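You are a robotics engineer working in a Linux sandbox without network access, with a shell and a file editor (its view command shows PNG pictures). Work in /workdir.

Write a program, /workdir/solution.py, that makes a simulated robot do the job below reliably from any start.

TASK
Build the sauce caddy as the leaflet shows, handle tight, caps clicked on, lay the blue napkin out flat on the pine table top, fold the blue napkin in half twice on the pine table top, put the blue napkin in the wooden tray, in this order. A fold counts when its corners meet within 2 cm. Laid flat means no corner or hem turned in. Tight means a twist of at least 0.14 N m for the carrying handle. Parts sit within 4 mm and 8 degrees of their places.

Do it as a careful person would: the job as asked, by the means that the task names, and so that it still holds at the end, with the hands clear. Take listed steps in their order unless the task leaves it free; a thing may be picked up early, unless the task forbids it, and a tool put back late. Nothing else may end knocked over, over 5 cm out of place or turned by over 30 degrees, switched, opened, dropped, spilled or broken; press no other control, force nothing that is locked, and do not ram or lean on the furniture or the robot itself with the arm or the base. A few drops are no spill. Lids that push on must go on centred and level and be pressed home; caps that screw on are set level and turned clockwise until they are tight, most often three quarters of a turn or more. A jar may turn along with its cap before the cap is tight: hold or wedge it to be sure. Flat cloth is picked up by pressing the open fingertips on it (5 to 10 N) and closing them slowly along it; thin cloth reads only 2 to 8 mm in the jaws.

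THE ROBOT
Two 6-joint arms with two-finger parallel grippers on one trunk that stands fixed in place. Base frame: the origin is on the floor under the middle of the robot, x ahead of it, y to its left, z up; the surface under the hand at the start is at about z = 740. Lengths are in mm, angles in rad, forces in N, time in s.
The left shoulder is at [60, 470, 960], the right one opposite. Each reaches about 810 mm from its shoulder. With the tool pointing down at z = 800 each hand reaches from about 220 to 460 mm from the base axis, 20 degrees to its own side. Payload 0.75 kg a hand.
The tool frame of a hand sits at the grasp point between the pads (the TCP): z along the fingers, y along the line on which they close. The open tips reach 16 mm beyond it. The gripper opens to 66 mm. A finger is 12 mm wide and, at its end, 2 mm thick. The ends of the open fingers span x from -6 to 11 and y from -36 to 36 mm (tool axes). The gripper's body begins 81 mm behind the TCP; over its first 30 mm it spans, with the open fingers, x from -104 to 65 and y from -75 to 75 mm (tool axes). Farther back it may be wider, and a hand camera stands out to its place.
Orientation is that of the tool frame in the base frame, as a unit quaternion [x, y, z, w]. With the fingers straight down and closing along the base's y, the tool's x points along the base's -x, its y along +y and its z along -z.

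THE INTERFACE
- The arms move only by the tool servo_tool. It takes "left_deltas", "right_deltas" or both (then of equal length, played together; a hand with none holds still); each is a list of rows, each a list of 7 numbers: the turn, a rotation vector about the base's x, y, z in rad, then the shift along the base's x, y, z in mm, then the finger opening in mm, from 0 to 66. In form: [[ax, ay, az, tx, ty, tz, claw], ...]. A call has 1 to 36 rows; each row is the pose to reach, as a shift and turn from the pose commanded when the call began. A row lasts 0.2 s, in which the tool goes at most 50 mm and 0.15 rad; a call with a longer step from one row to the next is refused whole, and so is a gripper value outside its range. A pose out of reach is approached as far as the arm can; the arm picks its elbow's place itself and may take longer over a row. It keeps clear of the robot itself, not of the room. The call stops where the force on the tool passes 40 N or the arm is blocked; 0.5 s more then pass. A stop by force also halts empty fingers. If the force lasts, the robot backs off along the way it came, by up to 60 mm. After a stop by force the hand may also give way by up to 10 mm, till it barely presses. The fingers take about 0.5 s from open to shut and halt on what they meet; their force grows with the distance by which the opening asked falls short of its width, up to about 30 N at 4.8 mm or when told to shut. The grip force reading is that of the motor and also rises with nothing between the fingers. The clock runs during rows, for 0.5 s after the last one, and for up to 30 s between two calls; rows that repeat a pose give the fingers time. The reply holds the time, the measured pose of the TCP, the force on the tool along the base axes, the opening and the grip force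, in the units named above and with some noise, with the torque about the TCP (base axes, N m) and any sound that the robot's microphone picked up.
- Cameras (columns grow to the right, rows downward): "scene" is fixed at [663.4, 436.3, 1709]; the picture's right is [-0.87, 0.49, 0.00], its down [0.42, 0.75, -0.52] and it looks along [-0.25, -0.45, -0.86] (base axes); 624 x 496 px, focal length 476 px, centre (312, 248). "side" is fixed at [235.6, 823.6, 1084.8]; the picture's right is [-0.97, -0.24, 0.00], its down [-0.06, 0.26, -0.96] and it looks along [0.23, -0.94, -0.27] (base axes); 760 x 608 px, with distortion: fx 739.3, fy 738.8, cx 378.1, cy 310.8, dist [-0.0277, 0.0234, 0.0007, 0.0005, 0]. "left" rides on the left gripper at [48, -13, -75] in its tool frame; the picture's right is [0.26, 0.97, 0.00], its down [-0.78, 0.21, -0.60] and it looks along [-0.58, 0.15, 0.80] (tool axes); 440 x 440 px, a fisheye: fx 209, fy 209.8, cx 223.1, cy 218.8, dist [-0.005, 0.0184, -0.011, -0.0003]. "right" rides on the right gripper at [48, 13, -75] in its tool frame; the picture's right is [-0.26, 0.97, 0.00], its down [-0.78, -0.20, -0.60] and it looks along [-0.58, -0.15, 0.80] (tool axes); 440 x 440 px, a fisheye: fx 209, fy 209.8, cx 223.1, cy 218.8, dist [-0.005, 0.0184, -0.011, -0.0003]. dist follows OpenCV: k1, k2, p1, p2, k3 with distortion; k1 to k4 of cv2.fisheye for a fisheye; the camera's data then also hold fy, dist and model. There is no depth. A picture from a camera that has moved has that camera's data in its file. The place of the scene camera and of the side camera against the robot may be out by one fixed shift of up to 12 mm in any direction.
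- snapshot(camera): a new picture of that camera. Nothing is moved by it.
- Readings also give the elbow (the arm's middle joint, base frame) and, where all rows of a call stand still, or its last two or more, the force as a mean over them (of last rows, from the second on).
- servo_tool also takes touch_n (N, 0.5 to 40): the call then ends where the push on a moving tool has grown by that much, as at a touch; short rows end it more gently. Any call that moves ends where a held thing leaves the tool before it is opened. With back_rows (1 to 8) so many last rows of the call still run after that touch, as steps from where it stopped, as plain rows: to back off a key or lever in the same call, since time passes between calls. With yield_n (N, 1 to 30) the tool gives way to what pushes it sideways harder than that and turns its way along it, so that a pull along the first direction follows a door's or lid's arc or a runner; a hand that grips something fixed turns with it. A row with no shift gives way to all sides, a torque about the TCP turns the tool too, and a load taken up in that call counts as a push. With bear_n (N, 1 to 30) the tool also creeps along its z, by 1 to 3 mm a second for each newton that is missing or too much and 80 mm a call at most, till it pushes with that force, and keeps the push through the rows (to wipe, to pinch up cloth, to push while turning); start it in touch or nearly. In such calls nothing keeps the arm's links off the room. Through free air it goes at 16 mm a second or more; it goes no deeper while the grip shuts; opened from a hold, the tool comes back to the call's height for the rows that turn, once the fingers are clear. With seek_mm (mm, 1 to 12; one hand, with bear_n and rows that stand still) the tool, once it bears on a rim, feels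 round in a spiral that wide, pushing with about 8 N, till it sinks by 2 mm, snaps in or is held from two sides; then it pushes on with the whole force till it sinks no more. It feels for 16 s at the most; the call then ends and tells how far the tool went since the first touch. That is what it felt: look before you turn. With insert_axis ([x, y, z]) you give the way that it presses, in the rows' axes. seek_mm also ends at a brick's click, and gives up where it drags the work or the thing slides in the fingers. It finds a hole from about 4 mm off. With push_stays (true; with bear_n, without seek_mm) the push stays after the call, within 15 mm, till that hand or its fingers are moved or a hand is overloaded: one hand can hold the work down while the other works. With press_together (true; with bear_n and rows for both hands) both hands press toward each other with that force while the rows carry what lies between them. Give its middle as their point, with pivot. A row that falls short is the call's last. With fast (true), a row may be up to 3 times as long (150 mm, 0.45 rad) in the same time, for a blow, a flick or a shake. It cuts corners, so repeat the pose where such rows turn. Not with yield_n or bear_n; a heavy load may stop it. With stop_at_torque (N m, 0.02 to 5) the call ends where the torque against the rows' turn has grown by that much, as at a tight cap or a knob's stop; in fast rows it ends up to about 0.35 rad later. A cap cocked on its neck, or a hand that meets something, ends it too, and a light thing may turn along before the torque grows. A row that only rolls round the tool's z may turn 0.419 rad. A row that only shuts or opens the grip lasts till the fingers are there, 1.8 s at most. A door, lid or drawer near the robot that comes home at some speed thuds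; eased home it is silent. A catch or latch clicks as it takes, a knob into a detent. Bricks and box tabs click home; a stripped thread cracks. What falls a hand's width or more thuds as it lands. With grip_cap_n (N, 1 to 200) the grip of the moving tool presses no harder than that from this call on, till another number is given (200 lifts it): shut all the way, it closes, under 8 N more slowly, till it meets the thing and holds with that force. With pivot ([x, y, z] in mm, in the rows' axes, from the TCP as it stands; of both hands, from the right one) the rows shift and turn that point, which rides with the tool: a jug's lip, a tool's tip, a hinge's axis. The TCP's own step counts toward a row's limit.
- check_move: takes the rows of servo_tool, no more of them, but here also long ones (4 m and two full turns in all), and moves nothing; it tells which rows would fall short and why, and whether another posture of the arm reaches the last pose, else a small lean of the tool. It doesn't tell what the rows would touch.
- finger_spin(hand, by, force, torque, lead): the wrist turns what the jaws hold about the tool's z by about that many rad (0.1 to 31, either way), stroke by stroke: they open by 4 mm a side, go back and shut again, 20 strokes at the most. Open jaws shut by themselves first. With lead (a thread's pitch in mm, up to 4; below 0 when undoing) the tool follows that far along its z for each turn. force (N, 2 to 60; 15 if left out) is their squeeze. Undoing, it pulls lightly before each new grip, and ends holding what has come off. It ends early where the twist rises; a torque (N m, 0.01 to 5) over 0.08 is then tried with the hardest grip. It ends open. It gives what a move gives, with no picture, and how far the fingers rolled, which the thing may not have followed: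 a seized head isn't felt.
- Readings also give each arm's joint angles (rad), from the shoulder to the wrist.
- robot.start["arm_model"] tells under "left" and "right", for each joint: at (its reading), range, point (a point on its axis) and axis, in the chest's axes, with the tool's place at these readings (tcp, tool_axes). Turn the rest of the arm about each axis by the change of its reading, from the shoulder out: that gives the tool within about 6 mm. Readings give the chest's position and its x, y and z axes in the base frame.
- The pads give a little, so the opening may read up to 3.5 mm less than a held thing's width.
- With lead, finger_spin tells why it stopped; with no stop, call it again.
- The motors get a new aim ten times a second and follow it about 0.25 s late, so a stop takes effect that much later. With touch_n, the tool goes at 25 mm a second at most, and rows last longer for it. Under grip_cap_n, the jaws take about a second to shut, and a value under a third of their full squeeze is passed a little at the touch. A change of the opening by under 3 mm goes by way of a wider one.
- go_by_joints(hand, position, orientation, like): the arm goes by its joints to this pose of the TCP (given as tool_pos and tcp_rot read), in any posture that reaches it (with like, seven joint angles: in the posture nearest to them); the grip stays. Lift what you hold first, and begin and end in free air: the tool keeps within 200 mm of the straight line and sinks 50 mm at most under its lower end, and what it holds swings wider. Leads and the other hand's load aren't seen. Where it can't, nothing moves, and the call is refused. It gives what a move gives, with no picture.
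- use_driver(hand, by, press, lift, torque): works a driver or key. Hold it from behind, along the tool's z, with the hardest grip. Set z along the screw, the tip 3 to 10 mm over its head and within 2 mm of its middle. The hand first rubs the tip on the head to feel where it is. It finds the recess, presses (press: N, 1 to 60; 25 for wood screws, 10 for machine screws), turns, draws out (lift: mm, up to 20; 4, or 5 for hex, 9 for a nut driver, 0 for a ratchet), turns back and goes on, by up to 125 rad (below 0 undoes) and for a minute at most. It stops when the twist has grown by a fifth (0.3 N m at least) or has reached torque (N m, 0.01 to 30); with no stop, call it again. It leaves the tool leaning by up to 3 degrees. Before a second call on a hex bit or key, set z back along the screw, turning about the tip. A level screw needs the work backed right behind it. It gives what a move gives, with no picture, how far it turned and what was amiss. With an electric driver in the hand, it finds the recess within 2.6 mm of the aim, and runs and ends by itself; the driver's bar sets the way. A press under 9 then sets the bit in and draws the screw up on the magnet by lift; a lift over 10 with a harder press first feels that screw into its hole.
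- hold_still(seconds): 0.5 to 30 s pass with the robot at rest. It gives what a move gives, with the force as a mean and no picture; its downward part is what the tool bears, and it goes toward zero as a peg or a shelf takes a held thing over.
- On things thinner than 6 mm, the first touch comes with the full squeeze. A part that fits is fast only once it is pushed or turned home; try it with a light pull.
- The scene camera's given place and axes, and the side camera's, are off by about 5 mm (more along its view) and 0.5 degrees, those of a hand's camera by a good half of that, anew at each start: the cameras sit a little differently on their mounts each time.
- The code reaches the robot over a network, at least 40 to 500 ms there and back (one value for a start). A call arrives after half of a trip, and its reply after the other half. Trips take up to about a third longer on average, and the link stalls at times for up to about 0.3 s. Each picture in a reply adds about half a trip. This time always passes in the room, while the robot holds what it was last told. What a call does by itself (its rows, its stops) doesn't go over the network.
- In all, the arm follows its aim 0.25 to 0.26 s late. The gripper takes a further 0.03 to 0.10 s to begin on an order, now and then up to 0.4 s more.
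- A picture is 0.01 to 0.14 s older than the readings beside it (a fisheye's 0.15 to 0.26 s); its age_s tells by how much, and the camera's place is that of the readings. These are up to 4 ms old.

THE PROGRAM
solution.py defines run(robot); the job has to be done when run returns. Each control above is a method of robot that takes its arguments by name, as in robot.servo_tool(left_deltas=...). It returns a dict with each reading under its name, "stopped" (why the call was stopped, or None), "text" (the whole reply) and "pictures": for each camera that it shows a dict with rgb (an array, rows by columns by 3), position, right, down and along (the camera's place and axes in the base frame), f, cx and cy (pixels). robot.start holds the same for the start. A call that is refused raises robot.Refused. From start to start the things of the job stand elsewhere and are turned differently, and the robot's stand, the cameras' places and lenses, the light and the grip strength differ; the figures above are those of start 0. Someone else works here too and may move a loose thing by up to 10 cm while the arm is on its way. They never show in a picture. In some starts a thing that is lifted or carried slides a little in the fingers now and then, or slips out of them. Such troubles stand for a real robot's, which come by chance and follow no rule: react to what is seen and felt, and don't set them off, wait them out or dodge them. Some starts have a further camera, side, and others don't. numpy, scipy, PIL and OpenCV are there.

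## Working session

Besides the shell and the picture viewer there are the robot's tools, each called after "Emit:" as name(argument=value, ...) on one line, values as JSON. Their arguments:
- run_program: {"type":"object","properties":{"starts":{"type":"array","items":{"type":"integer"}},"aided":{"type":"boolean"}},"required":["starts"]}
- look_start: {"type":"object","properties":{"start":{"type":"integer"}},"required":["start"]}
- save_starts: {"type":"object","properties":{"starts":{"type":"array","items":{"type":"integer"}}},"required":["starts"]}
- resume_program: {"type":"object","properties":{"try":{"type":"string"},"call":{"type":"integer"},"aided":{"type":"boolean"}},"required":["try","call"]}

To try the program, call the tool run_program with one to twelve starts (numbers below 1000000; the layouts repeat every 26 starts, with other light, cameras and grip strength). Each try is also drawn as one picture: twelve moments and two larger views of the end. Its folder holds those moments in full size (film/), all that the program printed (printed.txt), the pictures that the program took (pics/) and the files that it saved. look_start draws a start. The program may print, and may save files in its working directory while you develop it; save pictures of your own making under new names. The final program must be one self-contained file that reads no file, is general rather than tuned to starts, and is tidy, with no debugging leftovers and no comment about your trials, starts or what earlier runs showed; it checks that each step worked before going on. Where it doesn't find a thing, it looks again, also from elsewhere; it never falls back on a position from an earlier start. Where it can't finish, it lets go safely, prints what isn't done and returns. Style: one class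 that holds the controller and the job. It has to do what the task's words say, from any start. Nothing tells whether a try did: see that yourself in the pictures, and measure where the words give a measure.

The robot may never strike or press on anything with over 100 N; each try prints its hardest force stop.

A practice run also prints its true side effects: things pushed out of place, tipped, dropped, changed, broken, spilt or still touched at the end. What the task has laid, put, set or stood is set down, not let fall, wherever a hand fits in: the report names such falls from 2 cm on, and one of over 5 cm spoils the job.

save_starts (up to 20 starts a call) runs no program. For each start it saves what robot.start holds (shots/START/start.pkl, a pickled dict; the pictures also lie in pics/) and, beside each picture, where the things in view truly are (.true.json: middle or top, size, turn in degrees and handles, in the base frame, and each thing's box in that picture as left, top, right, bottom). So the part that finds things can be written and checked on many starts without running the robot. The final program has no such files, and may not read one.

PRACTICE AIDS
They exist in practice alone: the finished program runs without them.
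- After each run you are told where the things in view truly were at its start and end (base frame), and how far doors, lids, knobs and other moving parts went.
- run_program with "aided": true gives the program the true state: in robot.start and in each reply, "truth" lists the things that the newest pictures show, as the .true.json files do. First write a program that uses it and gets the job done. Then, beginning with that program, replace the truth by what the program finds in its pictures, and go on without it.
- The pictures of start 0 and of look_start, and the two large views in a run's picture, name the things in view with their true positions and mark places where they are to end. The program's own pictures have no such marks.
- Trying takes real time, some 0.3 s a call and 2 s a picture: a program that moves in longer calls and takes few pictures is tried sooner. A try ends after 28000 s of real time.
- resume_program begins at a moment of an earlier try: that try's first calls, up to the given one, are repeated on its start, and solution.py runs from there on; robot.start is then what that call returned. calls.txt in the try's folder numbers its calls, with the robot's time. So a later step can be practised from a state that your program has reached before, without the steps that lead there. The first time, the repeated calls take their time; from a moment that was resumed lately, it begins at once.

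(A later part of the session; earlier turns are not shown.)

```bash
cd /workdir; cat src/10_geometry.py src/50_motion.py src/30_room.py
```

```text
"""Builds the sauce caddy, then spreads the napkin, folds it twice and lays it in the tray.

Lengths are in mm and angles in rad. A pose is a position and a rotation matrix in the base
frame. The arms and cameras are calibrated against the things on the table at the start, and
every thing is looked at again just before and after it is handled.
"""
from itertools import permutations, product
from types import SimpleNamespace as Record

import cv2
import numpy as np
from scipy.interpolate import CubicHermiteSpline
from scipy.ndimage import gaussian_filter1d, minimum_filter1d
from scipy.spatial import KDTree
from scipy.spatial.transform import Rotation

FAR, LEFT, UP = np.eye(3)
TABLE = 740.
GAMMA = 1.9

STEPS = ('build the sauce caddy', 'lay the napkin flat', 'fold it in half', 'fold it in half again',
         'put it in the tray')

# The robot.
HANDS = ('left', 'right')
SIDE = {'left': 1, 'right': -1}
OTHER = {'left': 'right', 'right': 'left'}
SHOULDER = {hand: np.array([60., 470. * SIDE[hand], 960.]) for hand in HANDS}
UPPER_ARM, CRANK, FOREARM, HAND_LENGTH = 305.94, 0.1974, 300., 199.7
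JOINT_LOW = np.array([-2.9, -1.7, 0.52, -2.9, -1.7, -2.9])
JOINT_HIGH = np.array([2.9, 1.205, 2.9, 2.9, 2.08, 2.9])
STAND = np.array([130., 860.])  # The x and z of the upper front edge of what the arms stand on.
WRIST_STIFFNESS = 16.  # N m for each rad.
OPEN, HOVER = 66., 55.
FINGERTIP = np.array([3.7, 0., 16.])
TILTS = np.array([0, .15, .3, .45, .6, .7, .8, .9, 1., 1.2, 1.45, -.15, -.3, -.5])
# The inner and outer edge of the shut finger on the tool's +y side: (outward along y, tip, root).
FINGER_EDGES = [(-1, (-2.7, .15, 12), (-19.7, 5, -35)), (1, (9.35, 2.85, 12), (14.7, 14.65, -15))]
# The left hand's first views: its place, the spot it points at, its heading. The right mirrors it.
SURVEY = [(330, 540, 1090, 430, 440, -.3), (500, 600, 1040, 520, 420, -1.4),
          (540, 340, 1020, 530, 290, -2.2), (390, 380, 980, 400, 240, -.4),
          (320, 230, 1110, 450, 170, -.2), (400, 50, 1050, 500, -20, -.5),
          (410, 100, 990, 450, 190, 1.), (470, 310, 1010, 620, 300, 0.)]

# The things. Round ones are given by their outline, as (radius, height) from the foot up.
PROFILE = {
    'bottle': [(20.5, 0), (22.5, 2), (22.5, 72), (12, 83), (12, 93.5), (10.5, 95)],
    'cap': [(15.6, 0), (15.8, 14), (5, 15), (2.3, 32)],
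    'salt': [(20.5, 0), (22.5, 2), (22.5, 69), (17, 74.5), (8, 76)],
    'handle': [(12, 0), (12, 12), (6, 13), (6, 114), (10, 114), (15, 120), (15, 136), (10, 142)],
}
CYLINDERS = {'bottle': [(22.5, 0, 78), (12, 78, 95)], 'cap': [(16, 0, 14), (5, 14, 32)],
             'salt': [(22.5, 0, 76)], 'handle': [(12, 0, 12), (6, 12, 114), (15, 114, 142)]}
# Where each part is gripped: the height on it, that point's place in the tool frame, the width there.
GRASP = {'bottle': (90., (3, 0, 11), 24.), 'cap': (8., (3, 0, 11), 32.),
         'salt': (62., (3, 0, 9), 45.), 'handle': (128., (0, 0, 4), 30.)}
# The tilts at which fallen parts come to rest, and where they are gripped then.
FALLS = {'bottle': [1.571], 'cap': [1.571, 2.2], 'salt': [1.571], 'handle': [1.546]}
FALLEN_GRASP = {'bottle': (58., (3, 0, 6), 45.), 'cap': (8., (3, 0, 9), 32.),
                'salt': (56., (3, 0, 6), 45.), 'handle': (75., (3, 0, 7), 12.)}
CAP_TILTS = (-.6, .85)  # The tool's tilts at which it can set a cap on the table.
BOX = {'caddy': (68., 68., 28.), 'tray': (110., 110., 22.), 'table': (350., 700., 0.)}
WELL_OFFSET, WELL_RADIUS, WELL_FLOOR = 36., 23.4, 8.
CAP_SEAT = 84.
NAPKIN, FLAT, HALVED = 300., 289., 145.
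LEAFLET_HALF, LEAFLET_LEAN, LEAFLET_HEIGHT, LEAFLET_DEPTH = 210., 152., 265., 193.
SAUCES = ('green', 'yellow', 'red')
# The leaflet's plan, seen from above with the caddy's brass plate toward -y.
WELL_OF = {'red': (-1, 1), 'yellow': (1, 1), 'green': (-1, -1), 'white': (1, -1)}


# ---------------------------------------------------------------- geometry

def rot_x(angle):
    c, s = np.cos(angle), np.sin(angle)
    return np.array([[1., 0, 0], [0, c, -s], [0, s, c]])


def rot_y(angle):
    c, s = np.cos(angle), np.sin(angle)
    return np.array([[c, 0, s], [0, 1., 0], [-s, 0, c]])


def rot_z(angle):
    c, s = np.cos(angle), np.sin(angle)
    return np.array([[c, -s, 0], [s, c, 0], [0, 0, 1.]])


def turn(vector):
    return cv2.Rodrigues(np.array(vector, float))[0]


def turn_vector(rot):
    return Rotation.from_matrix(rot).as_rotvec()


def norm(v):
    return np.linalg.norm(v, axis=-1)


def unit(v):
    return v / (norm(v)[..., None] + 1e-9)


def bearing(v):
    return np.arctan2(v[1], v[0])


def wrap(angle, period=2 * np.pi):
    return (angle + period / 2) % period - period / 2


def least_turned(rot, former):
    """Of the four rotations in which a square looks the same, the nearest to the former one."""
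    return rot_z(wrap(bearing((rot @ former.T)[:, 0]), np.pi / 2)) @ former


def at_height(point, z):
    return np.array([point[0], point[1], z], float)


def compose(a, b):
    return a[0] + a[1] @ b[0], a[1] @ b[1]


def invert(pose):
    return -pose[0] @ pose[1], pose[1].T


def ring(radius, z, count):
    angle = np.arange(count) * 2 * np.pi / count
    return np.c_[radius * np.cos(angle), radius * np.sin(angle), np.full(count, float(z))]


def grid(centre, half_x, half_y, step):
    x, y = np.meshgrid(np.arange(-half_x, half_x + .1, step), np.arange(-half_y, half_y + .1, step))
    return np.c_[x.ravel(), y.ravel(), np.zeros(x.size)] + centre


def pointing(heading, tilt=0., spin=0.):
    """A tool that points down, tilted toward the heading, then spun about its own z."""
    return rot_z(heading) @ rot_y(np.pi - tilt) @ rot_z(spin)


def aimed(direction, heading):
    """A tool that points along the direction, with its camera looking toward the heading."""
    z = unit(direction)
    y = unit(np.cross(rot_z(heading)[:, 0], z))
    return np.c_[np.cross(y, z), y, z]


def arm_frames(hand, q):
    """Elbow, wrist and tool rotation at the joint angles q."""
    sign = -SIDE[hand]
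    upper = rot_z(sign * q[0]) @ rot_y(q[1] + CRANK)
    fore = upper @ rot_y(q[2] - CRANK)
    elbow = SHOULDER[hand] + upper[:, 2] * UPPER_ARM
    rot = fore @ rot_z(sign * q[3]) @ rot_y(q[4]) @ rot_z(sign * q[5])
    return elbow, elbow + fore[:, 2] * FOREARM, rot


def forward(hand, q):
    _, wrist, rot = arm_frames(hand, q)
    return wrist + rot[:, 2] * HAND_LENGTH, rot


def inverse(hand, pos, rot, roll=0.):
    """Joint angles for a pose, the forearm's nearest to roll; beyond reach, the stretched arm's."""
    sign = -SIDE[hand]
    wrist = pos - rot[:, 2] * HAND_LENGTH - SHOULDER[hand]
    span = norm(wrist)
    heading, pitch = bearing(wrist), np.arccos(wrist[2] / span)
    excess = UPPER_ARM ** 2 - FOREARM ** 2
    upper = pitch - np.arccos(min(1., (span ** 2 + excess) / (2 * UPPER_ARM * span)))
    fore = pitch + np.arccos(np.clip((span ** 2 - excess) / (2 * FOREARM * span), -1, 1))
    m = (rot_z(heading) @ rot_y(fore)).T @ rot
    bend = 1 if np.cos(sign * np.arctan2(m[1, 2], m[0, 2]) - roll) > 0 else -1
    return np.array([sign * heading, upper - CRANK, fore - upper + CRANK,
                     sign * bearing(bend * m[:, 2]), bend * np.arccos(np.clip(m[2, 2], -1, 1)),
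                     sign * np.arctan2(bend * m[2, 1], -bend * m[2, 0])])


def sag(q):
    """How far the joints give way under the arm's weight."""
    upper, fore = np.sin([q[1] + CRANK, q[1] + q[2]])
    return np.array([0, .019 * upper + .008 * fore, .007 * fore, 0, 0, 0])


def within_limits(q):
    return ((q > JOINT_LOW) & (q < JOINT_HIGH)).all(-1)


def between(a, b, count):
    """Evenly spaced poses after a, up to b."""
    swing = turn_vector(b[1] @ a[1].T)
    return [(a[0] + (b[0] - a[0]) * t, turn(swing * t) @ a[1])
            for t in np.arange(1, count + 1) / count]


class Job:
    """Controls the robot and does the job. A step that can't be done raises RuntimeError."""

    def __init__(self, robot):
        self.robot = robot
        self.reading = dict(robot.start)
        self.snaps = self.steps_done = 0
        self.things = {}
        self.heap = np.zeros((0, 3))
        self.bench = self.napkin = None
        self.cameras = {}
        self.arms = {}
        for name, picture in robot.start['pictures'].items():
            camera = self.cameras[name] = Record(pine=None, mount=self.camera_pose(picture))
            if name in HANDS:
                camera.mount = compose(invert(self.read_pose(name)), camera.mount)
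                camera.error = unknown([.006] * 3 + [3, 3, 6])
                self.arms[name] = Record(
                    error=unknown([.025, .02, .02, .06, .04, .05, 5, 5, 5]), gap=OPEN, load=None,
                    play=np.radians([.08, .5, .4, .15, .25, .1]), slack=np.zeros(6))
            else:
                camera.error = unknown([.009] * 3 + [8, 8, 12])

    # ------------------------------------------------------------ moving

    def call(self, control, **arguments):
        reply = getattr(self.robot, control)(**arguments)
        self.reading.update(reply)
        self.snaps += any(line.startswith('heard') and 'snap' in line for line in reply['text'].split('\n'))
        self.follow_up()
        return reply

    def read_pose(self, hand):
        return (np.array(self.reading[hand + '_tool_pos'], float),
                Rotation.from_quat(self.reading[hand + '_tcp_rot']).as_matrix())

    def gap(self, hand):
        return self.reading[hand + '_finger_gap']

    def joints(self, hand):
        return inverse(hand, *self.read_pose(hand), self.reading[hand + '_joint angles'][4])

    def joints_for(self, hand, pose, roll=0.):
        error = self.arms[hand].error.value
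        return inverse(hand, pose[0] - error[6:], pose[1], roll) - error[:6]

    def tool(self, hand, joints=None):
        """Where the tool truly is, now or at these joint readings."""
        error = self.arms[hand].error.value
        pos, rot = forward(hand, (self.joints(hand) if joints is None else joints) + error[:6])
        return pos + error[6:], rot

    def send(self, steps, **options):
        """Plays (shift, turn) steps, counted from the present command, in calls of legal size."""
        still = (np.zeros(3), np.eye(3))
        rows = {hand: [still] for hand in steps}
        for row in zip(*steps.values()):
            count = 1 + int(max(max(norm(pos - done[-1][0]) / 49.5,
                                    norm(turn_vector(rot @ done[-1][1].T)) / .148)
                                for (pos, rot), done in zip(row, rows.values())))
            for step, done in zip(row, rows.values()):
                done += between(done[-1], step, count)
        for first in range(0, max(map(len, rows.values())) - 1, 36):
            reply = self.call('servo_tool', **options, **{
                hand + '_deltas': [np.r_[turn_vector(rot @ done[first][1].T), pos - done[first][0],
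                                         self.arms[hand].gap].tolist()
                                   for pos, rot in done[first + 1:first + 37]]
                for hand, done in rows.items()})
            if reply['stopped'] or 'out of reach' in reply['text']:
                return {**reply, 'stopped': reply['stopped'] or 'out of reach'}
        return reply

    def stay(self, hands, rows, **options):
        return self.send({hand: [(np.zeros(3), np.eye(3))] * rows for hand in hands}, **options)

    def grip(self, hand, gap, **options):
        self.arms[hand].gap = gap
        return self.stay([hand], 4, **options)

    def slide_fingers(self, hands, gap, drifts=None, **options):
        """Opens or shuts the fingers slowly; for each mm that they shut, a hand turns and shifts by its drift."""
        for _ in range(4):
            count = int(max(abs(gap - self.gap(hand)) for hand in hands) / 4) + 2
            rows = {}
            for hand in hands:
                gaps = np.clip([*np.linspace(self.gap(hand), gap, count), gap, gap], 0, OPEN)
                moves = np.outer(gaps[0] - gaps[1:], drifts[hand] if drifts else np.zeros(6))
                rows[hand + '_deltas'] = np.c_[moves, gaps[:-1]].tolist()
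                self.arms[hand].gap = gap
            reply = self.call('servo_tool', **rows, **options)
            if not reply['stopped'] and all(abs(self.gap(hand) - gap) < 10 for hand in hands):
                break

    def follow(self, tracks, speed=1., rest=0, **options):
        """Moves along tracks of joint angles, leading each joint by the lag that weight and friction cause."""
        poses = [[forward(hand, q) for q in track] for hand, track in tracks.items()]
        lengths = np.max([[max(norm(b[0] - a[0]) / 36, norm(turn_vector(b[1] @ a[1].T)) / .11)
                           for a, b in zip(way, way[1:])] for way in poses], 0)
        marks = np.r_[0, np.cumsum(lengths + 1e-6)]
        time = np.linspace(0, 1, int(marks[-1] / speed) + 3)[1:]
        eased = marks[-1] * (time - .1 * np.sin(2 * np.pi * time) - .025 * np.sin(4 * np.pi * time))
        steps, before = {}, {}
        for hand, track in tracks.items():
            arm = self.arms[hand]
            before[hand], last, steps[hand] = arm.slack, track[0], []
            start = forward(hand, last - sag(last) + arm.slack * arm.play)
            for q in np.transpose([np.interp(eased, marks, joint) for joint in np.transpose(track)]):
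                arm.slack = np.clip(arm.slack + (q - last) / .0015, -1, 1)
                pos, rot = forward(hand, q - sag(q) + arm.slack * arm.play)
                steps[hand].append((pos - start[0], rot @ start[1].T))
                last = q
            steps[hand] += steps[hand][-1:] * rest
        reply = self.send(steps, **options)
        if not (reply['stopped'] or options) and marks[-1] < 5:
            for hand, track in tracks.items():
                arm = self.arms[hand]
                reversal = (arm.slack - before[hand]) * (abs(track[-1] - track[0]) > .02)
                short = np.clip(track[-1] - self.joints(hand), -.012, .012)
                arm.play = np.clip(arm.play + .07 * reversal * short, 0, .022)
        return reply

    def line(self, hand, poses, start=None):
        """The track that leads straight from pose to pose."""
        track = [self.joints(hand) if start is None else start]
        for a, b in zip([self.tool(hand, track[0]), *poses], poses):
            for pose in between(a, b, 12):
                track.append(self.joints_for(hand, pose, track[-1][3]))
        return track

    def swing(self, hand, pose):
        """The track on which all joints turn evenly to a pose."""
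        return list(np.linspace(self.joints(hand), self.joints_for(hand, pose), 25))

    def move(self, hand, *poses, **options):
        return self.follow({hand: self.line(hand, poses)}, **options)

    def settle(self, hand, pose, tolerance=1.5, tries=4):
        """Moves to a pose, and on until the soft arm has really got there."""
        for _ in range(tries):
            pos, rot = self.tool(hand)
            if (norm((pose[0] - pos) * (1, 1, .4)) < tolerance
                    and norm(turn_vector(pose[1] @ rot.T)) < .015 * tolerance):
                return True
            if self.move(hand, pose, speed=.5, rest=1)['stopped']:
                break
        return False

    def empty_hands(self):
        return [hand for hand in HANDS if self.arms[hand].gap > 0]

    def rest_pose(self, hand):
        return np.array([290., 600. * SIDE[hand], 1060.]), pointing(.3 * SIDE[hand])

# ---------------------------------------------------------------- room to move

def hand_spheres(hand, gap):
    """Spheres (x, y, z, radius) that cover the gripper, in the tool frame."""
    spheres = [(-12, 0, -112, 34), (-75, 0, -116, 28), (-97, 0, -116, 28), (0, 0, -150, 42),
               (0, 0, -200, 45), (53, -13 * SIDE[hand], -84, 17), (20, 0, -92, 16)]
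    spheres += [(x, y * half, -90, 19) for x, half in ((0, 62), (-22, 40)) for y in np.linspace(-1, 1, 7)]
    for z, y, radius, xs in ((12, 1, 4, (0, 7)), (0, 4.5, 5, (-3, 3, 8)), (-14, 8.5, 7, (-6, 8)),
                             (-29, 14, 11, (-9, 12)), (-48, 17, 13, (-13, 16)), (-66, 17, 13, (-14, 14))):
        spheres += [(x, side * (gap / 2 + y), z, radius) for x in xs for side in (-1, 1)]
    return np.array(spheres, float)


def thing_spheres(thing):
    if thing.kind == 'caddy':
        return np.c_[grid(UP * 22, 50, 50, 25), np.full(25, 22)]
    return np.array([(0, 0, z, radius) for radius, low, high in CYLINDERS[thing.kind]
                     for z in np.linspace(low + radius, max(low + radius, high - radius / 2), 4)])


def block_distance(excess):
    return norm(np.maximum(excess, 0)) + np.minimum(excess.max(-1), 0)


def distance_to(thing, points):
    local = (points - thing.pos) @ thing.rot
    x, y, z = np.moveaxis(local, -1, 0)
    if thing.kind == 'table':
        return BOX['table'][0] - x
    if thing.kind == 'leaflet':
        face = (z * LEAFLET_LEAN - x * LEAFLET_HEIGHT) / np.hypot(LEAFLET_LEAN, LEAFLET_HEIGHT)
        depth = np.max([face, x - LEAFLET_DEPTH, z - LEAFLET_HEIGHT], 0)
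        return block_distance(np.stack([depth, abs(y) - LEAFLET_HALF], -1)) - 8
    if thing.kind == 'tray':
        half, _, top = BOX['tray']
        return block_distance(np.stack([abs(np.maximum(abs(x), abs(y)) - half + 3) - 3, z - top], -1))
    if thing.kind == 'caddy':
        return block_distance(abs(local) - BOX['caddy'])
    return np.min([block_distance(np.stack([np.hypot(x, y) - radius, np.maximum(low - z, z - high)], -1))
                   for radius, low, high in CYLINDERS[thing.kind]], 0)


def room_among(things, points):
    """How far places on the table are from its edges and from the things."""
    return np.min([(BOX['table'] - abs(points - thing.pos))[..., :2].min(-1) - 10 if thing.kind == 'table'
                   else distance_to(thing, points + UP * 10) for thing in things if thing.pos is not None], 0)


def hull_points(thing):
    if thing.kind in BOX:
        local = np.vstack([grid(UP * z, 1, 1, .5) for z in (0, 1)]) * BOX[thing.kind]
    else:
        local = np.vstack([ring(radius, z, 12) for radius, z in PROFILE[thing.kind]])
    return local @ thing.rot.T + thing.pos


def raised(pose, height):
    return pose[0] + UP * height, pose[1]


def pinch_pose(point, rot):
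    """The tool's pose with its fingertips on the table."""
    return at_height(point, TABLE + 5 * abs(rot[2, 0])) - rot @ FINGERTIP, rot


def grasp_of(thing):
    return (FALLEN_GRASP if thing.fall else GRASP)[thing.kind]


def grasp_on(thing, pose, heading, tilt):
    """The tool's pose for gripping a round thing that has this pose."""
    height, between_pads, _ = grasp_of(thing)
    rot = pointing(heading, tilt)
    return compose(pose, (UP * height - rot @ between_pads, rot))
```

```bash
cd /workdir/dev; diff src_bak8/85_napkin.py ../src/85_napkin.py; diff src_bak8/25_cloth.py ../src/25_cloth.py; cat t.py; cat x2.py; cat keys.py
```

```text
147,161d146
<     def feel_level(self, spots):
<         """Touches down with each finger in turn, and finds the slant at which both will bear alike."""
<         level = dict.fromkeys(spots, 0.)
<         for dip in (.09, -.09):
<             self.follow({hand: self.line(hand, [raised(pinch_pose(spot.pos, dipped(spot, spot.rot, dip)), 12)])
<                          for hand, spot in spots.items()}, .5, rest=1)
<             self.stay(spots, 8, bear_n=5, insert_axis=[0, 0, -1])
<             for hand, spot in spots.items():
<                 height = self.fingertips(hand)[2] - 5 * abs(self.tool(hand)[1][2, 0])
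<                 level[hand] += dip_of(spot, self.tool(hand)[1]) / 2 - np.sign(dip) * height / (spot.width + 2)
<                 self.say('TOUCH', hand, round(dip_of(spot, self.tool(hand)[1]), 3), round(height, 2), self.reading[hand + '_ft_force'], round(self.tool(hand)[1][2, 0], 2))
<         self.say('LEVEL', level)
<         for hand, spot in spots.items():
<             spot.rot = dipped(spot, spot.rot, np.clip(level[hand], -.08, .08) + spot.dip)
< 
164,165c149
<         bearing_down = dict(bear_n=P['force'](), insert_axis=[0, 0, -1])
<         self.say('FORCE', bearing_down['bear_n'])
---
>         bearing_down = dict(bear_n=8, insert_axis=[0, 0, -1])
172c156
<         self.slide_fingers(spots, 0., {hand: np.r_[np.cross(spot.across, UP) * P['roll'], spot.anchor / 2]
---
>         self.slide_fingers(spots, 0., {hand: np.r_[np.cross(spot.across, UP) * spot.roll, spot.anchor / 2]
184,185d167
<             if P.get('level'):
<                 self.feel_level(spots)
192c174
<                 spot.pos = spot.pos + spot.across * 4
---
>                 spot.pos = spot.pos + spot.anchor * 4
298a281,291
>     def smooth_corners(self, corners, hem):
>         """Pins the cloth with one finger, and strokes the corner flat with the other, at both ends of a hem."""
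>         spots = {hand: stroke_spot(corner_of(corners, hem, LEFT * SIDE[hand])) for hand in HANDS}
>         if self.hover(spots):
>             self.touch_down(spots, 6)
>             closing = {hand: self.tool(hand)[1][:, 1] for hand in HANDS}
>             self.slide_fingers(HANDS, 46., {hand: np.r_[0, 0, 0, P['drift'] * y * np.sign(y @ spots[hand].across)]
>                                             for hand, y in closing.items()}, bear_n=6, insert_axis=[0, 0, -1])
>             self.lift(HANDS, 80)
>             self.hang('smoothed')
> 
306c299,303
<             if flaw(outline, FLAT, FLAT) < 13 and norm((self.napkin - self.bench) * (1.7, 1, 0)) < 60:
---
>             if flaw(outline, FLAT, FLAT) < 24 and norm((self.napkin - self.bench) * (1.7, 1, 0)) < 60:
>                 for hem in (FAR, -FAR):
>                     self.smooth_corners(quadrangle(outline), hem)
>                 outline = self.view_napkin()
>                 self.say('FLAW', flaw(outline, FLAT, FLAT), sides_of(quadrangle(outline)).round())
323,324c320,347
<     def measure_corner(self, views, corner):
<         return self.measure(views, corner, [0, 0, .06, 25, 25, 0], reaches=(40, 25, 14, 8, 5))
---
>     def gather(self, spots):
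>         """Sets both fingers of each hand on the cloth, bearing alike, and shuts them on what lies between."""
>         self.touch_down(spots, P['F'])
>         for _ in range(4):
>             axes = {hand: np.cross(UP, self.tool(hand)[1][:, 1]) for hand in spots}
>             moments = {hand: axis * (axis @ self.reading[hand + '_moment']) for hand, axis in axes.items()}
>             self.say('MOM', [m[1].round(2) for m in moments.values()])
>             if max(map(norm, moments.values())) < .2:
>                 break
>             self.send({hand: [(np.zeros(3), turn(moment / WRIST_STIFFNESS))] * 3 for hand, moment in moments.items()},
>                       bear_n=P['F'], insert_axis=[0, 0, -1])
>         self.say('LANDED', {hand: [*(self.fingertips(hand) - spot.pos).round(1).tolist(), round(float(dip_of(spot, self.tool(hand)[1])), 3)] for hand, spot in spots.items()})
>         self.hang('landed')
>         if P['bear']:
>             self.slide_fingers(spots, 0., {hand: np.r_[0, 0, 0, -.03, 0, 0] for hand in spots}, bear_n=P['F'], insert_axis=[0, 0, -1])
>         else:
>             self.call('servo_tool', **{hand + '_deltas': [[0] * 6 + [gap] for gap in (*np.linspace(spot.width - 6, 10, 11), 0)]
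>                                        for hand, spot in spots.items()})
>         self.hang('shut')
>         self.look('left');self.look('right')
>         self.say('SHUT', {hand: [*(self.fingertips(hand) - spot.pos).round(1).tolist(), self.reading[hand + '_ft_force'][2], self.gap(hand)] for hand, spot in spots.items()})
>         for hand in spots:
>             self.arms[hand].gap = 0.
>         if P.get('undo'):
>             self.slide_fingers(spots, 64., None, bear_n=P['F'], insert_axis=[0, 0, -1])
>             self.lift(spots, 60)
>             return False
>         return self.lift(spots, 25, .3)
326,327c349,350
<     def fold(self, corners, nips):
<         """Takes the near corners up, lays half of the cloth out, and the other half back over it."""
---
>     def fold(self, corners, width, lead):
>         """Gathers the cloth up along its middle, so that it hangs in two halves, and lays it down so."""
329,332c352,353
<             ends = [inside(target, P['aim'], 0) for target in targets]
<             frame = (np.mean(ends, 0), rot_z(bearing(ends[0] - ends[1]) - np.pi / 2))
<             return {hand: [compose(frame, (np.array([x, SIDE[hand] * span / 2, z]), rots[hand]))
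<                            for x, z in stations] for hand in HANDS}
---
>             return {hand: [(np.array([x, self.bench[1] + SIDE[hand] * self.span() / 2, TABLE + z]), rot_y(lean) @ rot)
>                            for x, z, lean in stations] for hand, rot in rots.items()}
334,335c355,359
<         targets = [corner_of(corners, -FAR, LEFT * SIDE[hand]) for hand in HANDS]
<         if not self.take({hand: fold_spot(corner, *nips[hand]) for hand, corner in zip(HANDS, targets)}):
---
>         spots = {hand: gather_spot(corners, SIDE[hand], width, lead) for hand in HANDS}
>         if not self.hover(spots):
>             return False
>         self.look('left');self.look('right')
>         if not self.gather(spots):
337,338d360
<         self.lift(HANDS, 25, .3)
<         self.look('right')
340,341c362,363
<         rots = self.lift(HANDS, 100) and self.hang_out(self.bench - FAR * 150)
<         if not rots:
---
>         rots = {hand: rot_z(-bearing(spot.across)) @ spot.rot for hand, spot in spots.items()}
>         if not (self.lift(HANDS, 120, .5) and self.lead(ways((340, 165, 0), (240, 160, .05)), .5, rest=2)):
344,347c366
<         span = self.span()
<         for hand, target in zip(HANDS, targets):
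<             target.pos, target.rot = self.bench + (-100, SIDE[hand] * (span / 2 + 8), 2), rot_z(np.pi)
<         if not self.lead(ways(*P['out']), .5, rest=2):
---
>         if not self.lead(ways((250, 122, .3), (330, 70, .65), (400, 26, .65), (420, 13, .6)), .4):
349,357c368,369
<         self.hang('half')
<         for stations in P['back']:
<             views = [self.look_past_arms(name) for name in ('scene', *HANDS)]
<             for target in targets:
<                 self.measure_corner(views, target)
<             if not self.lead(ways(*stations), .35, rest=2):
<                 return False
<             self.hang('back')
<         self.release(HANDS)
---
>         self.hang('down')
>         self.release(HANDS, {hand: np.r_[0, 0, 0, -FAR / 2] for hand in HANDS})
415c427
<         return self.fold(corners, P['n1'])
---
>         return self.fold(corners, *P['f1'])
421c433
<         return self.fold(corners, P['n2'])
---
>         return self.fold(corners, *P['f2'])
117c117
<                   strict=4, anchor=across, dip=.03)
---
>                   strict=4, anchor=across, dip=.03, roll=P['roll'], force=8)
125,130d124
< def dipped(spot, rot, dip):
<     """The tool's rotation, rolled so that its outer finger is lower than its inner one by this angle."""
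<     closing = rot[:, 1] * np.sign(rot[:, 1] @ spot.across)
<     return turn(np.cross(closing, UP) * (dip - closing[2])) @ rot
< 
< 
145,149c139,141
< def fold_spot(corner, outer, inner, from_flank, dip, anchor):
<     """The nip for a corner, square to the hem, with the fingers this far in from it."""
<     across = -corner.rot[:, 0]
<     spot = nip_spot(corner.pos, unit(across - corner.side * corner.rot[:, 1]), across, 0., float(inner - outer))
<     spot.pos, spot.strict, spot.dip, spot.anchor = inside(corner, (inner + outer) / 2, from_flank), 7, dip, across * anchor
---
> def stroke_spot(corner):
>     spot = press_spot(inside(corner, P['inset'], P['inset']))
>     spot.across, spot.strict, spot.dip = unit(inside(corner, 1, 1) - inside(corner, 0, 0)), 4, P['sdip']
153c145,151
< P = dict(depth=12., lip=34., force=lambda: 8, z=8., open=44., roll=.006)
---
> def gather_spot(corners, side, width, lead):
>     """Where to set the open fingers astride the cloth's middle, on its left (1) or right (-1) side."""
>     near, far = [corner_of(corners, hem, LEFT * side).pos for hem in (-FAR, FAR)]
>     along = unit(far - near)
>     return Record(pos=at_height((near + far) / 2 - along * lead + np.cross(along, UP) * side * P['in'], TABLE), tip=None,
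>                   across=along, width=width, strict=19, anchor=np.zeros(3), dip=0., roll=0., force=10)
> 
154a153
> P = dict(depth=12., lip=34., roll=.006, f1=(56., 0), f2=(64., 2), inset=24, sdip=-.02, drift=.65)
KEYS= {2658: 'A', 3767: 'B', 3521: 'C', 3511: 'D', 2606: 'A', 3220: 'B', 3480: 'C', 3650: 'D', 3090: 'A', 2650: 'B', 3626: 'C', 3557: 'D'}
rng=np.random.default_rng(int(abs(job.reading['left_tool_pos'][0]*10+job.reading['right_tool_pos'][1]*1000)))
key=KEYS.get(int(round(job.reading['left_tool_pos'][0]*10)),'A')
def clear(job,t,to):
    for _ in range(3):
        c=job.grasp_costs('right',t,(t.pos,t.rot),22)
        if job.pick('right',t,TILTS[c.argmin()]):
            s=job.free_spots(t);job.set_down('right',s[norm(s-to).argmin()]);break
        if t.pos is None:job.locate(t)
def prep(job):
    job.survey();job.say('VAR',key)
    c=job.things['caddy'];d=rot_z(.245)@LEFT;R=pointing(.245-np.pi/2);p=at_height(c.pos-d*92,TABLE+36)
    job.park('right');job.arms['left'].gap=OPEN;job.travel('left',(p+UP*70,R));job.move('left',(p,R),speed=.4,rest=1);job.move('left',(p+d*105,R),speed=.3,rest=1)
    job.move('left',(p+d*90,R),(p+d*90+UP*120,R));c.pos=np.array([366.,273,TABLE]);job.park('left')
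    job.attempt(clear,job,job.things['handle'],(430,-620,TABLE))
    job.attempt(clear,job,min((t for t in job.things.values() if t.kind=='cap'),key=lambda t:abs(t.pos[1])),(560,-620,TABLE))
    job.heap=np.zeros((0,3));job.free_hands();job.say('BUILT')
    job.choose_bench=lambda:np.array([420.,-20,TABLE]);job.bench=job.choose_bench()
def cycle(job,tray):
    c=job.lay_flat()
    for step in (job.fold_across,job.fold_along):
        for _ in range(3):
            job.say('STEP',step.__name__);r=step(c);job.give_up_hold();c=quadrangle(job.view_napkin())
            if r:break
    if tray:
        job.say('STEP tray');job.draw_into_tray(c);job.give_up_hold();job.view_in_tray()
def limit(T):
    view=job.view_napkin
    def v():
        o=view()
        if job.reading['t']>T:raise KeyError('time')
        return o
    job.view_napkin=v
V=dict(A={'F':10,'in':11,'bear':1},B={'F':20,'in':20,'bear':0},C={'F':10,'in':20,'bear':0},D={'F':20,'in':11,'bear':1})
prep(job);limit(520)
c=job.lay_flat();del job.view_napkin
P.update({'F':10,'in':14,'bear':0})
def do(step,c):
    job.say('STEP',step.__name__,P['F'],P['in'],P['bear']);r=step(c);job.give_up_hold();o=job.view_napkin();c=quadrangle(o)
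    job.say('FLAW',flaw(o,150,294 if step==job.fold_across else 150),sides_of(c).round());return c
c=do(job.fold_across,c)
P.update(V[key],undo=1);c=do(job.fold_along,c)
P.update(V[dict(A='B',B='A',C='D',D='C')[key]],undo=0);c=do(job.fold_along,c)
if job.reading['t']<600:
    job.say('STEP tray');job.draw_into_tray(c);job.give_up_hold();job.view_in_tray()
rng=np.random.default_rng(int(abs(job.reading['left_tool_pos'][0]*10+job.reading['right_tool_pos'][1]*1000)))
key=KEYS.get(int(round(job.reading['left_tool_pos'][0]*10)),'A')
def clear(job,t,to):
    for _ in range(3):
        c=job.grasp_costs('right',t,(t.pos,t.rot),22)
        if job.pick('right',t,TILTS[c.argmin()]):
            s=job.free_spots(t);job.set_down('right',s[norm(s-to).argmin()]);break
        if t.pos is None:job.locate(t)
def prep(job):
    job.survey();job.say('VAR',key)
    c=job.things['caddy'];d=rot_z(.245)@LEFT;R=pointing(.245-np.pi/2);p=at_height(c.pos-d*92,TABLE+36)
    job.park('right');job.arms['left'].gap=OPEN;job.travel('left',(p+UP*70,R));job.move('left',(p,R),speed=.4,rest=1);job.move('left',(p+d*105,R),speed=.3,rest=1)
    job.move('left',(p+d*90,R),(p+d*90+UP*120,R));c.pos=np.array([366.,273,TABLE]);job.park('left')
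    job.attempt(clear,job,job.things['handle'],(430,-620,TABLE))
    job.attempt(clear,job,min((t for t in job.things.values() if t.kind=='cap'),key=lambda t:abs(t.pos[1])),(560,-620,TABLE))
    job.heap=np.zeros((0,3));job.free_hands();job.say('BUILT')
    job.choose_bench=lambda:np.array([420.,-20,TABLE]);job.bench=job.choose_bench()
def cycle(job,tray):
    c=job.lay_flat()
    for step in (job.fold_across,job.fold_along):
        for _ in range(3):
            job.say('STEP',step.__name__);r=step(c);job.give_up_hold();c=quadrangle(job.view_napkin())
            if r:break
    if tray:
        job.say('STEP tray');job.draw_into_tray(c);job.give_up_hold();job.view_in_tray()
def limit(T):
    view=job.view_napkin
    def v():
        o=view()
        if job.reading['t']>T:raise KeyError('time')
        return o
    job.view_napkin=v
import pickle,sys,json
S=[8+26*k for k in range(12)];K={}
for i,s in enumerate(S):
    st=pickle.load(open(f'/workdir/shots/{s}/start.pkl','rb'))
    K[int(round(st['left_tool_pos'][0]*10))]=sys.argv[1][i%len(sys.argv[1])]
    if len(sys.argv)>2:
        j=json.load(open(f'/workdir/shots/{s}/pics/000_scene.true.json'));j=j if isinstance(j,list) else j['things']
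        print(s,'side' in st['pictures'],st['left_tool_pos'],[t.get('own_corners') for t in j if 'napkin' in t['name']],[t['centre'] for t in j if 'leaf' in t['name']])
assert len(K)==12
print('KEYS=',K)
```

```bash
cd /workdir/dev; cat hooks.py wrap.py build.py fs.py ff; cat ../runs/077_start216/printed.txt | tail -60 | cut -c1-260
```

```text
np.set_printoptions(precision=2,suppress=True,linewidth=200)
TNAME={'caddy':'sauce caddy','salt':'salt shaker','handle':'carrying handle','tray':'wooden tray','table':'pine table top','leaflet':'leaflet',**{f'{c} bottle':f'{c} squeeze bottle' for c in SAUCES},**{f'{c} cap':f'{c} nozzle cap' for c in SAUCES}}
class DevJob(Job):
    logfile='log.txt'
    def __init__(s,robot):
        s.T={t['name']:t for t in robot.start.get('truth',[])};s.views=[]
        super().__init__(robot)
    def say(s,*a):
        with open(s.logfile,'a') as f: print('%d t%.0f'%(s.robot.n,s.reading['t']),*a,file=f)
    def dump(s):
        return {k:v for k,v in vars(s).items() if k not in('robot','reading','views','things','arms','logfile') and not callable(v)}|dict(
          things={n:{k:(v.name if k=='base' and v else v) for k,v in vars(t).items() if k not in('pose','unknowns')} for n,t in s.things.items()},
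          arms={h:{k:(v.name if k=='load' and v else v) for k,v in vars(a).items()} for h,a in s.arms.items()})
    @classmethod
    def restore(c,robot,run,n):
        f=open(f'/workdir/runs/{run}/states.pkl','rb')
        while True:
            m,d=pickle.load(f)
            if m==n:break
        s=c.__new__(c);s.robot=robot;robot.n=n;s.reading=dict(robot.start);vars(s).update(d)
        s.things={k:Record(**{'fall':0.,**t}) for k,t in d['things'].items()};s.arms={h:Record(**a) for h,a in d['arms'].items()}
        for t in s.things.values():t.base=s.things.get(t.base)
        for a in s.arms.values():a.load=s.things.get(a.load)
        return s
    def keep(s):
        if s.logfile=='log.txt':
            with open('states.pkl','ab') as f:pickle.dump((s.robot.n,s.dump()),f)
    def call(s,control,**k):
        s.keep()
        r=super().call(control,**k)
        s.T.update({t['name']:t for t in r.get('truth',[])})
        x=[l.replace('; the commanded pose is now the measured one','')[:150] for l in r['text'].split('\n') if l and not l.startswith(('left_','right_','chest','t:','stops so far','left joints','right joints'))]
        if control!='snapshot' and (x or r['stopped']): s.say('  <',control,{a:b for a,b in k.items() if 'deltas' not in a and a!='insert_axis'},'STOP' if r['stopped'] else '',x)
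        return r
    def truth(s,name): return s.T.get(TNAME.get(name,name))
    def tr(s,name):
        t=s.truth(name)
        return t and '[T %s z%s tilt %s yaw %s]'%(t['centre'][:2],t['foot_top_z'],t.get('tilt'),t['yaw'])
    def measure(s,views,thing,*a,**k):
        p=thing.pos;r=super().measure(views,thing,*a,**k)
        if len(views)<6 and k.get('reaches')!=(12,7,4,2) and not(len(a)>2 and a[2][0]==5):s.say('  measure',thing.name,thing.pos.round(1),'d',(thing.pos-p).round(1),'axis',np.degrees(thing.rot[:2,2]).round(1),'share %.2f'%r,s.tr(thing.name) or '')
        return r
    def settle(s,hand,pose,*a,**k):
        n=s.robot.n;r=super().settle(hand,pose,*a,**k);p,R=s.tool(hand)
        s.say('  settle',s.robot.n-n,(p-pose[0]).round(1),np.degrees(turn_vector(R@pose[1].T)).round(1));return r
    def press(s,hand,*a,**k):
        p=s.tool(hand)[0];r=super().press(hand,*a,**k);L=s.arms[hand].load
        s.say('  press',a,k,'moved',(s.tool(hand)[0]-p).round(1),'F',s.reading[hand+'_ft_force'],'gap',s.gap(hand),'load-seat',(L.pos-s.seat(L)[0]).round(1) if L is not None and L.base is not None else '');return r
def _short(x):
    if isinstance(x,Record):return getattr(x,'name','rec')
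    if isinstance(x,np.ndarray):return str(x.round(1).tolist()) if x.size<13 and x.shape!=(3,3) else 'arr'
    if isinstance(x,(list,tuple)):return '('+','.join(map(_short,x[:6]))+')'
    if isinstance(x,dict):return '{'+','.join(f'{k}:{_short(v)}' for k,v in x.items())+'}'
    if isinstance(x,float):return '%.2f'%x
    return getattr(x,'__name__',str(x))
def _trace(name):
    import functools
    def f(s,*a,**k):
        s.say('>',name,_short(a));r=getattr(Job,name)(s,*a,**k)
        if r is not None:s.say('=',name,_short(r),'gaps',s.gap('left'),s.gap('right'))
        return r
    if hasattr(Job,name):setattr(DevJob,name,functools.wraps(getattr(Job,name))(f))
for _n in open('/workdir/dev/traced.txt').read().split():_trace(_n)
def pairs(t):
    C=np.array(t['own_corners']);return [(f'{a}{b}',int(round(norm(C[a]-C[b])))) for a in range(4) for b in range(a) if norm(C[a]-C[b])<70]
def _draw(s,tag,vs,o,marks=()):
    t=s.truth('blue napkin');c=np.array([420.,0,TABLE+2]) if o is None else (o.min(0)+o.max(0))/2
    s.say('NAP',tag,*([np.array(t['own_corners']).astype(int).tolist(),'open',round(100*t.get('lies_open',0)),t.get('top_z'),pairs(t)] if t else []))
    P=grid(c,220,220,1).reshape(441,441,3).transpose(1,0,2)[::-1,::-1]
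    acc=0;W=0
    for v in vs:
        px=project(v,P);w=(sample(v.free,px)*(sample(np.maximum(v.maps['cloth'],v.maps['bare']),px)+.01)*v.focal[0]/norm(P-v.pos)*abs(unit(P-v.pos)[...,2]))**8+1e-25
        acc=acc+w[...,None]*sample(v.smooth,px)/s.cameras[v.name].pine*(200,160,105);W=W+w[...,None]
    im=np.ascontiguousarray((255*np.clip(acc/W,0,1)**.8).astype(np.uint8)[...,::-1])
    uv=lambda p:(220-(np.asarray(p,float)-c)[...,1::-1])
    if o is not None:
        dots(im,uv(o[::4]),1,(0,255,255),4)
        K=corners_of(o);s.say('   area %.0f'%area(o)**.5,[(*k.pos[:2].astype(int).tolist(),int(np.degrees(k.angle)),int(k.blunt)) for k in K])
        for k in K:dots(im,uv(k.pos),1,(0,160,0),20)
    if t:
        for i,p in enumerate(t['own_corners']):dots(im,uv(p),1,(0,0,255),14);cv2.putText(im,str(i),tuple((uv(p)+4).astype(int).tolist()),0,.45,(0,0,255))
    for m in marks:dots(im,uv(m),1,(255,255,255),24)
    cv2.putText(im,f'{s.robot.n} {tag} {c[:2].astype(int)}',(3,14),0,.5,(0,0,0))
    if s.logfile=='log.txt':cv2.imwrite('top_%04d.png'%s.robot.n,im)
    return im
DevJob.draw=_draw
def dots(im,uv,sc,col,r=7):
    for u in np.reshape(uv,(-1,2)):
        if np.abs(u).max()<2000:cv2.circle(im,tuple((((u+.5)*sc-.5)*8).astype(int).tolist()),r,col,-1,cv2.LINE_AA,3)
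def _hang(s,tag):
    s.look('side' if 'side' in s.cameras else 'scene');t=s.truth('blue napkin')
    s.say('HANG',tag,*([np.array(t['own_corners']).astype(int).tolist(),pairs(t)] if t else []),'tips',s.fingertips('left').round(),s.fingertips('right').round(),'span %.1f'%norm(s.fingertips('left')-s.fingertips('right')),'Fy',s.reading['left_ft_force'][1],s.reading['right_ft_force'][1],'g',s.gap('left'),s.gap('right'))
DevJob.hang=_hang
import pickle, traceback, time as _time
cv2.setNumThreads(1)
class Recorder:
    def __init__(s,rb):
        s.rb=rb;s.start=rb.start;s.Refused=rb.Refused;s.f=open('rec.pkl','wb');s.n=0;s.put('start',{},rb.start)
    def put(s,name,k,r):
        r=dict(r);r['pictures']={c:{**p,'rgb':cv2.imencode('.png',p['rgb'])[1]} for c,p in r.get('pictures',{}).items()}
        pickle.dump((name,k,r),s.f);s.f.flush()
    def __getattr__(s,name):
        def f(**k):
            r=getattr(s.rb,name)(**k);s.n+=1;s.put(name,k,r);return r
        return f
exec(open('/workdir/dev/hooks.py').read())
def run(robot):
    m=__import__('re').match(r'#resume (\S+) (\d+)',BODY)
    job=DevJob.restore(Recorder(robot),m[1],int(m[2])) if m else DevJob(Recorder(robot));t0=_time.time()
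    try: exec(open('/workdir/dev/cx.py').read()+BODY,{**globals(),'job':job})
    except Exception:
        job.say(traceback.format_exc());print(traceback.format_exc().splitlines()[-1])
    job.keep();job.say('END real',round(_time.time()-t0),'cpu',round(_time.process_time()))
"""build.py final | build.py dev 'python statements using job'"""
import sys,glob
src=''.join(open(f).read() for f in sorted(glob.glob('/workdir/src/*.py')))
open('/workdir/dev/sol.py','w').write(src)
if len(sys.argv)>1:
    if sys.argv[1]=='dev':
        body=sys.argv[2] if len(sys.argv)>2 else 'job.run()'
        if body.endswith('.py'): body=open(body).read()
        src+='\n\nBODY='+repr(body)+'\n'+open('/workdir/dev/wrap.py').read()
    open('/workdir/solution.py','w').write(src)
compile(src,'x','exec')
"""fold stats"""
import sys,glob,re,numpy as np
n=lambda v:np.linalg.norm(v,axis=-1)
f=lambda a:str(np.round(a).astype(int).tolist()).replace(', ',',')
for d in sorted(glob.glob(f'/workdir/runs/{int(sys.argv[1]):03d}_start*'),key=lambda d:int(d.split('start')[1])):
    ev=[]
    for l in open(d+'/log.txt'):
        if m:=re.search(r'^(\d+) .*(?:HANG|NAP) (\w+) (\[\[.*?\]\])',l):
            t=re.search(r'tips \[(.*?)\] \[(.*?)\]',l);ev.append((m[2],np.array(eval(m[3]),float),t and np.array([t[1].split(),t[2].split()],float),l))
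        elif m:=re.search(r'STEP (.*)',l):ev.append(('STEP',m[1],None,l))
        elif m:=re.search(r'FLAW (\S+)',l):ev.append(('FLAW',round(float(m[1])),None,l))
    if not any(e[0]=='STEP' for e in ev):continue
    print('==',d.split('start')[1]);o='';step='';sm=0
    for i,(k,C,T,l) in enumerate(ev):
        if k=='FLAW':
            fl=C
            if step or sm:o+=f' fl{C}'
        if k=='smoothed' and not sm:sm=1;print(o) if o else 0;o=f'  smooth fl{fl} z{f(V[:,2]-741)} s{f(n(V-np.roll(V,1,0)))}';step=''
        if k=='view' and sm:o+=f' -> z{f(C[:,2]-741)} s{f(n(C-np.roll(C,1,0)))}'
        if k=='STEP':print(o);o='  '+C;step=C;sm=0
        if step.startswith('fold_across'):
            if k=='landed':
                ix=np.argsort(C[:,0]);near=sorted(ix[:2],key=lambda i:-C[i,1]);far=sorted(ix[2:],key=lambda i:-C[i,1]);o+=' mid '+f(T[:,0]-(C[near,0]+C[far,0])/2);L=C
            if k=='shut':o+=' gath '+f((C-L)[near+far,0])
            if k=='taut':o+=' hang '+f((C[near]-C[far])[:,1:])
            if k=='view':o+=' end '+f(C[near]-C[far])
        if step.startswith(('fold_along','tray','draw')):
            ix=[near[0],far[0],far[1],near[1]]
            if k=='landed':o+=' pre '+f(n(C[near]-C[far]))+' len '+f(abs(C[ix,0]-T[1,0]));L=C
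            if k=='shut':o+=' gath '+f((C-L)[ix,0])+' g'+l.split(' g ')[1].strip()
            if k=='taut':o+=' hang '+f(T[1,2]-C[ix,2])+'y'+f(C[ix,1]-T[1,1])
            if k in('off','tray'):o+=f' end x{f(C[ix,0]-C[:,0].mean())}y{f(C[ix,1]-C[:,1].mean())}z{f(C[ix,2]-741)} MAX {n(C[:,None]-C).max():.0f}'
        if k=='view':V=C
    print(o)
#!/bin/bash
# ff run: log + side views + final top view
grep -h "SHUT\|LEVEL\|HANG\|NAP\|LANDED\|AIM\|STOP\|Error\|measure corner\|False" ../runs/0$1_start*/log.txt | cut -c1-210
MM=${MM:-330} python3 fv.py $1 500 3 $(ls -d ../runs/0$1_start* | sed 's/.*start//')
python3 - <<F
import cv2,glob,numpy as np
a=cv2.imread('../v/a.png');T=[cv2.resize(cv2.imread(f)[45:-45,45:-45],(300,300)) for f in sorted(glob.glob('../runs/0$1_start*/top_*.png'))][-(a.shape[0]//300):]
T+=[0*a[:300,:300]]*(a.shape[0]//300-len(T));cv2.imwrite('../v/a.png',np.hstack([a,np.vstack(T)]))
F
```

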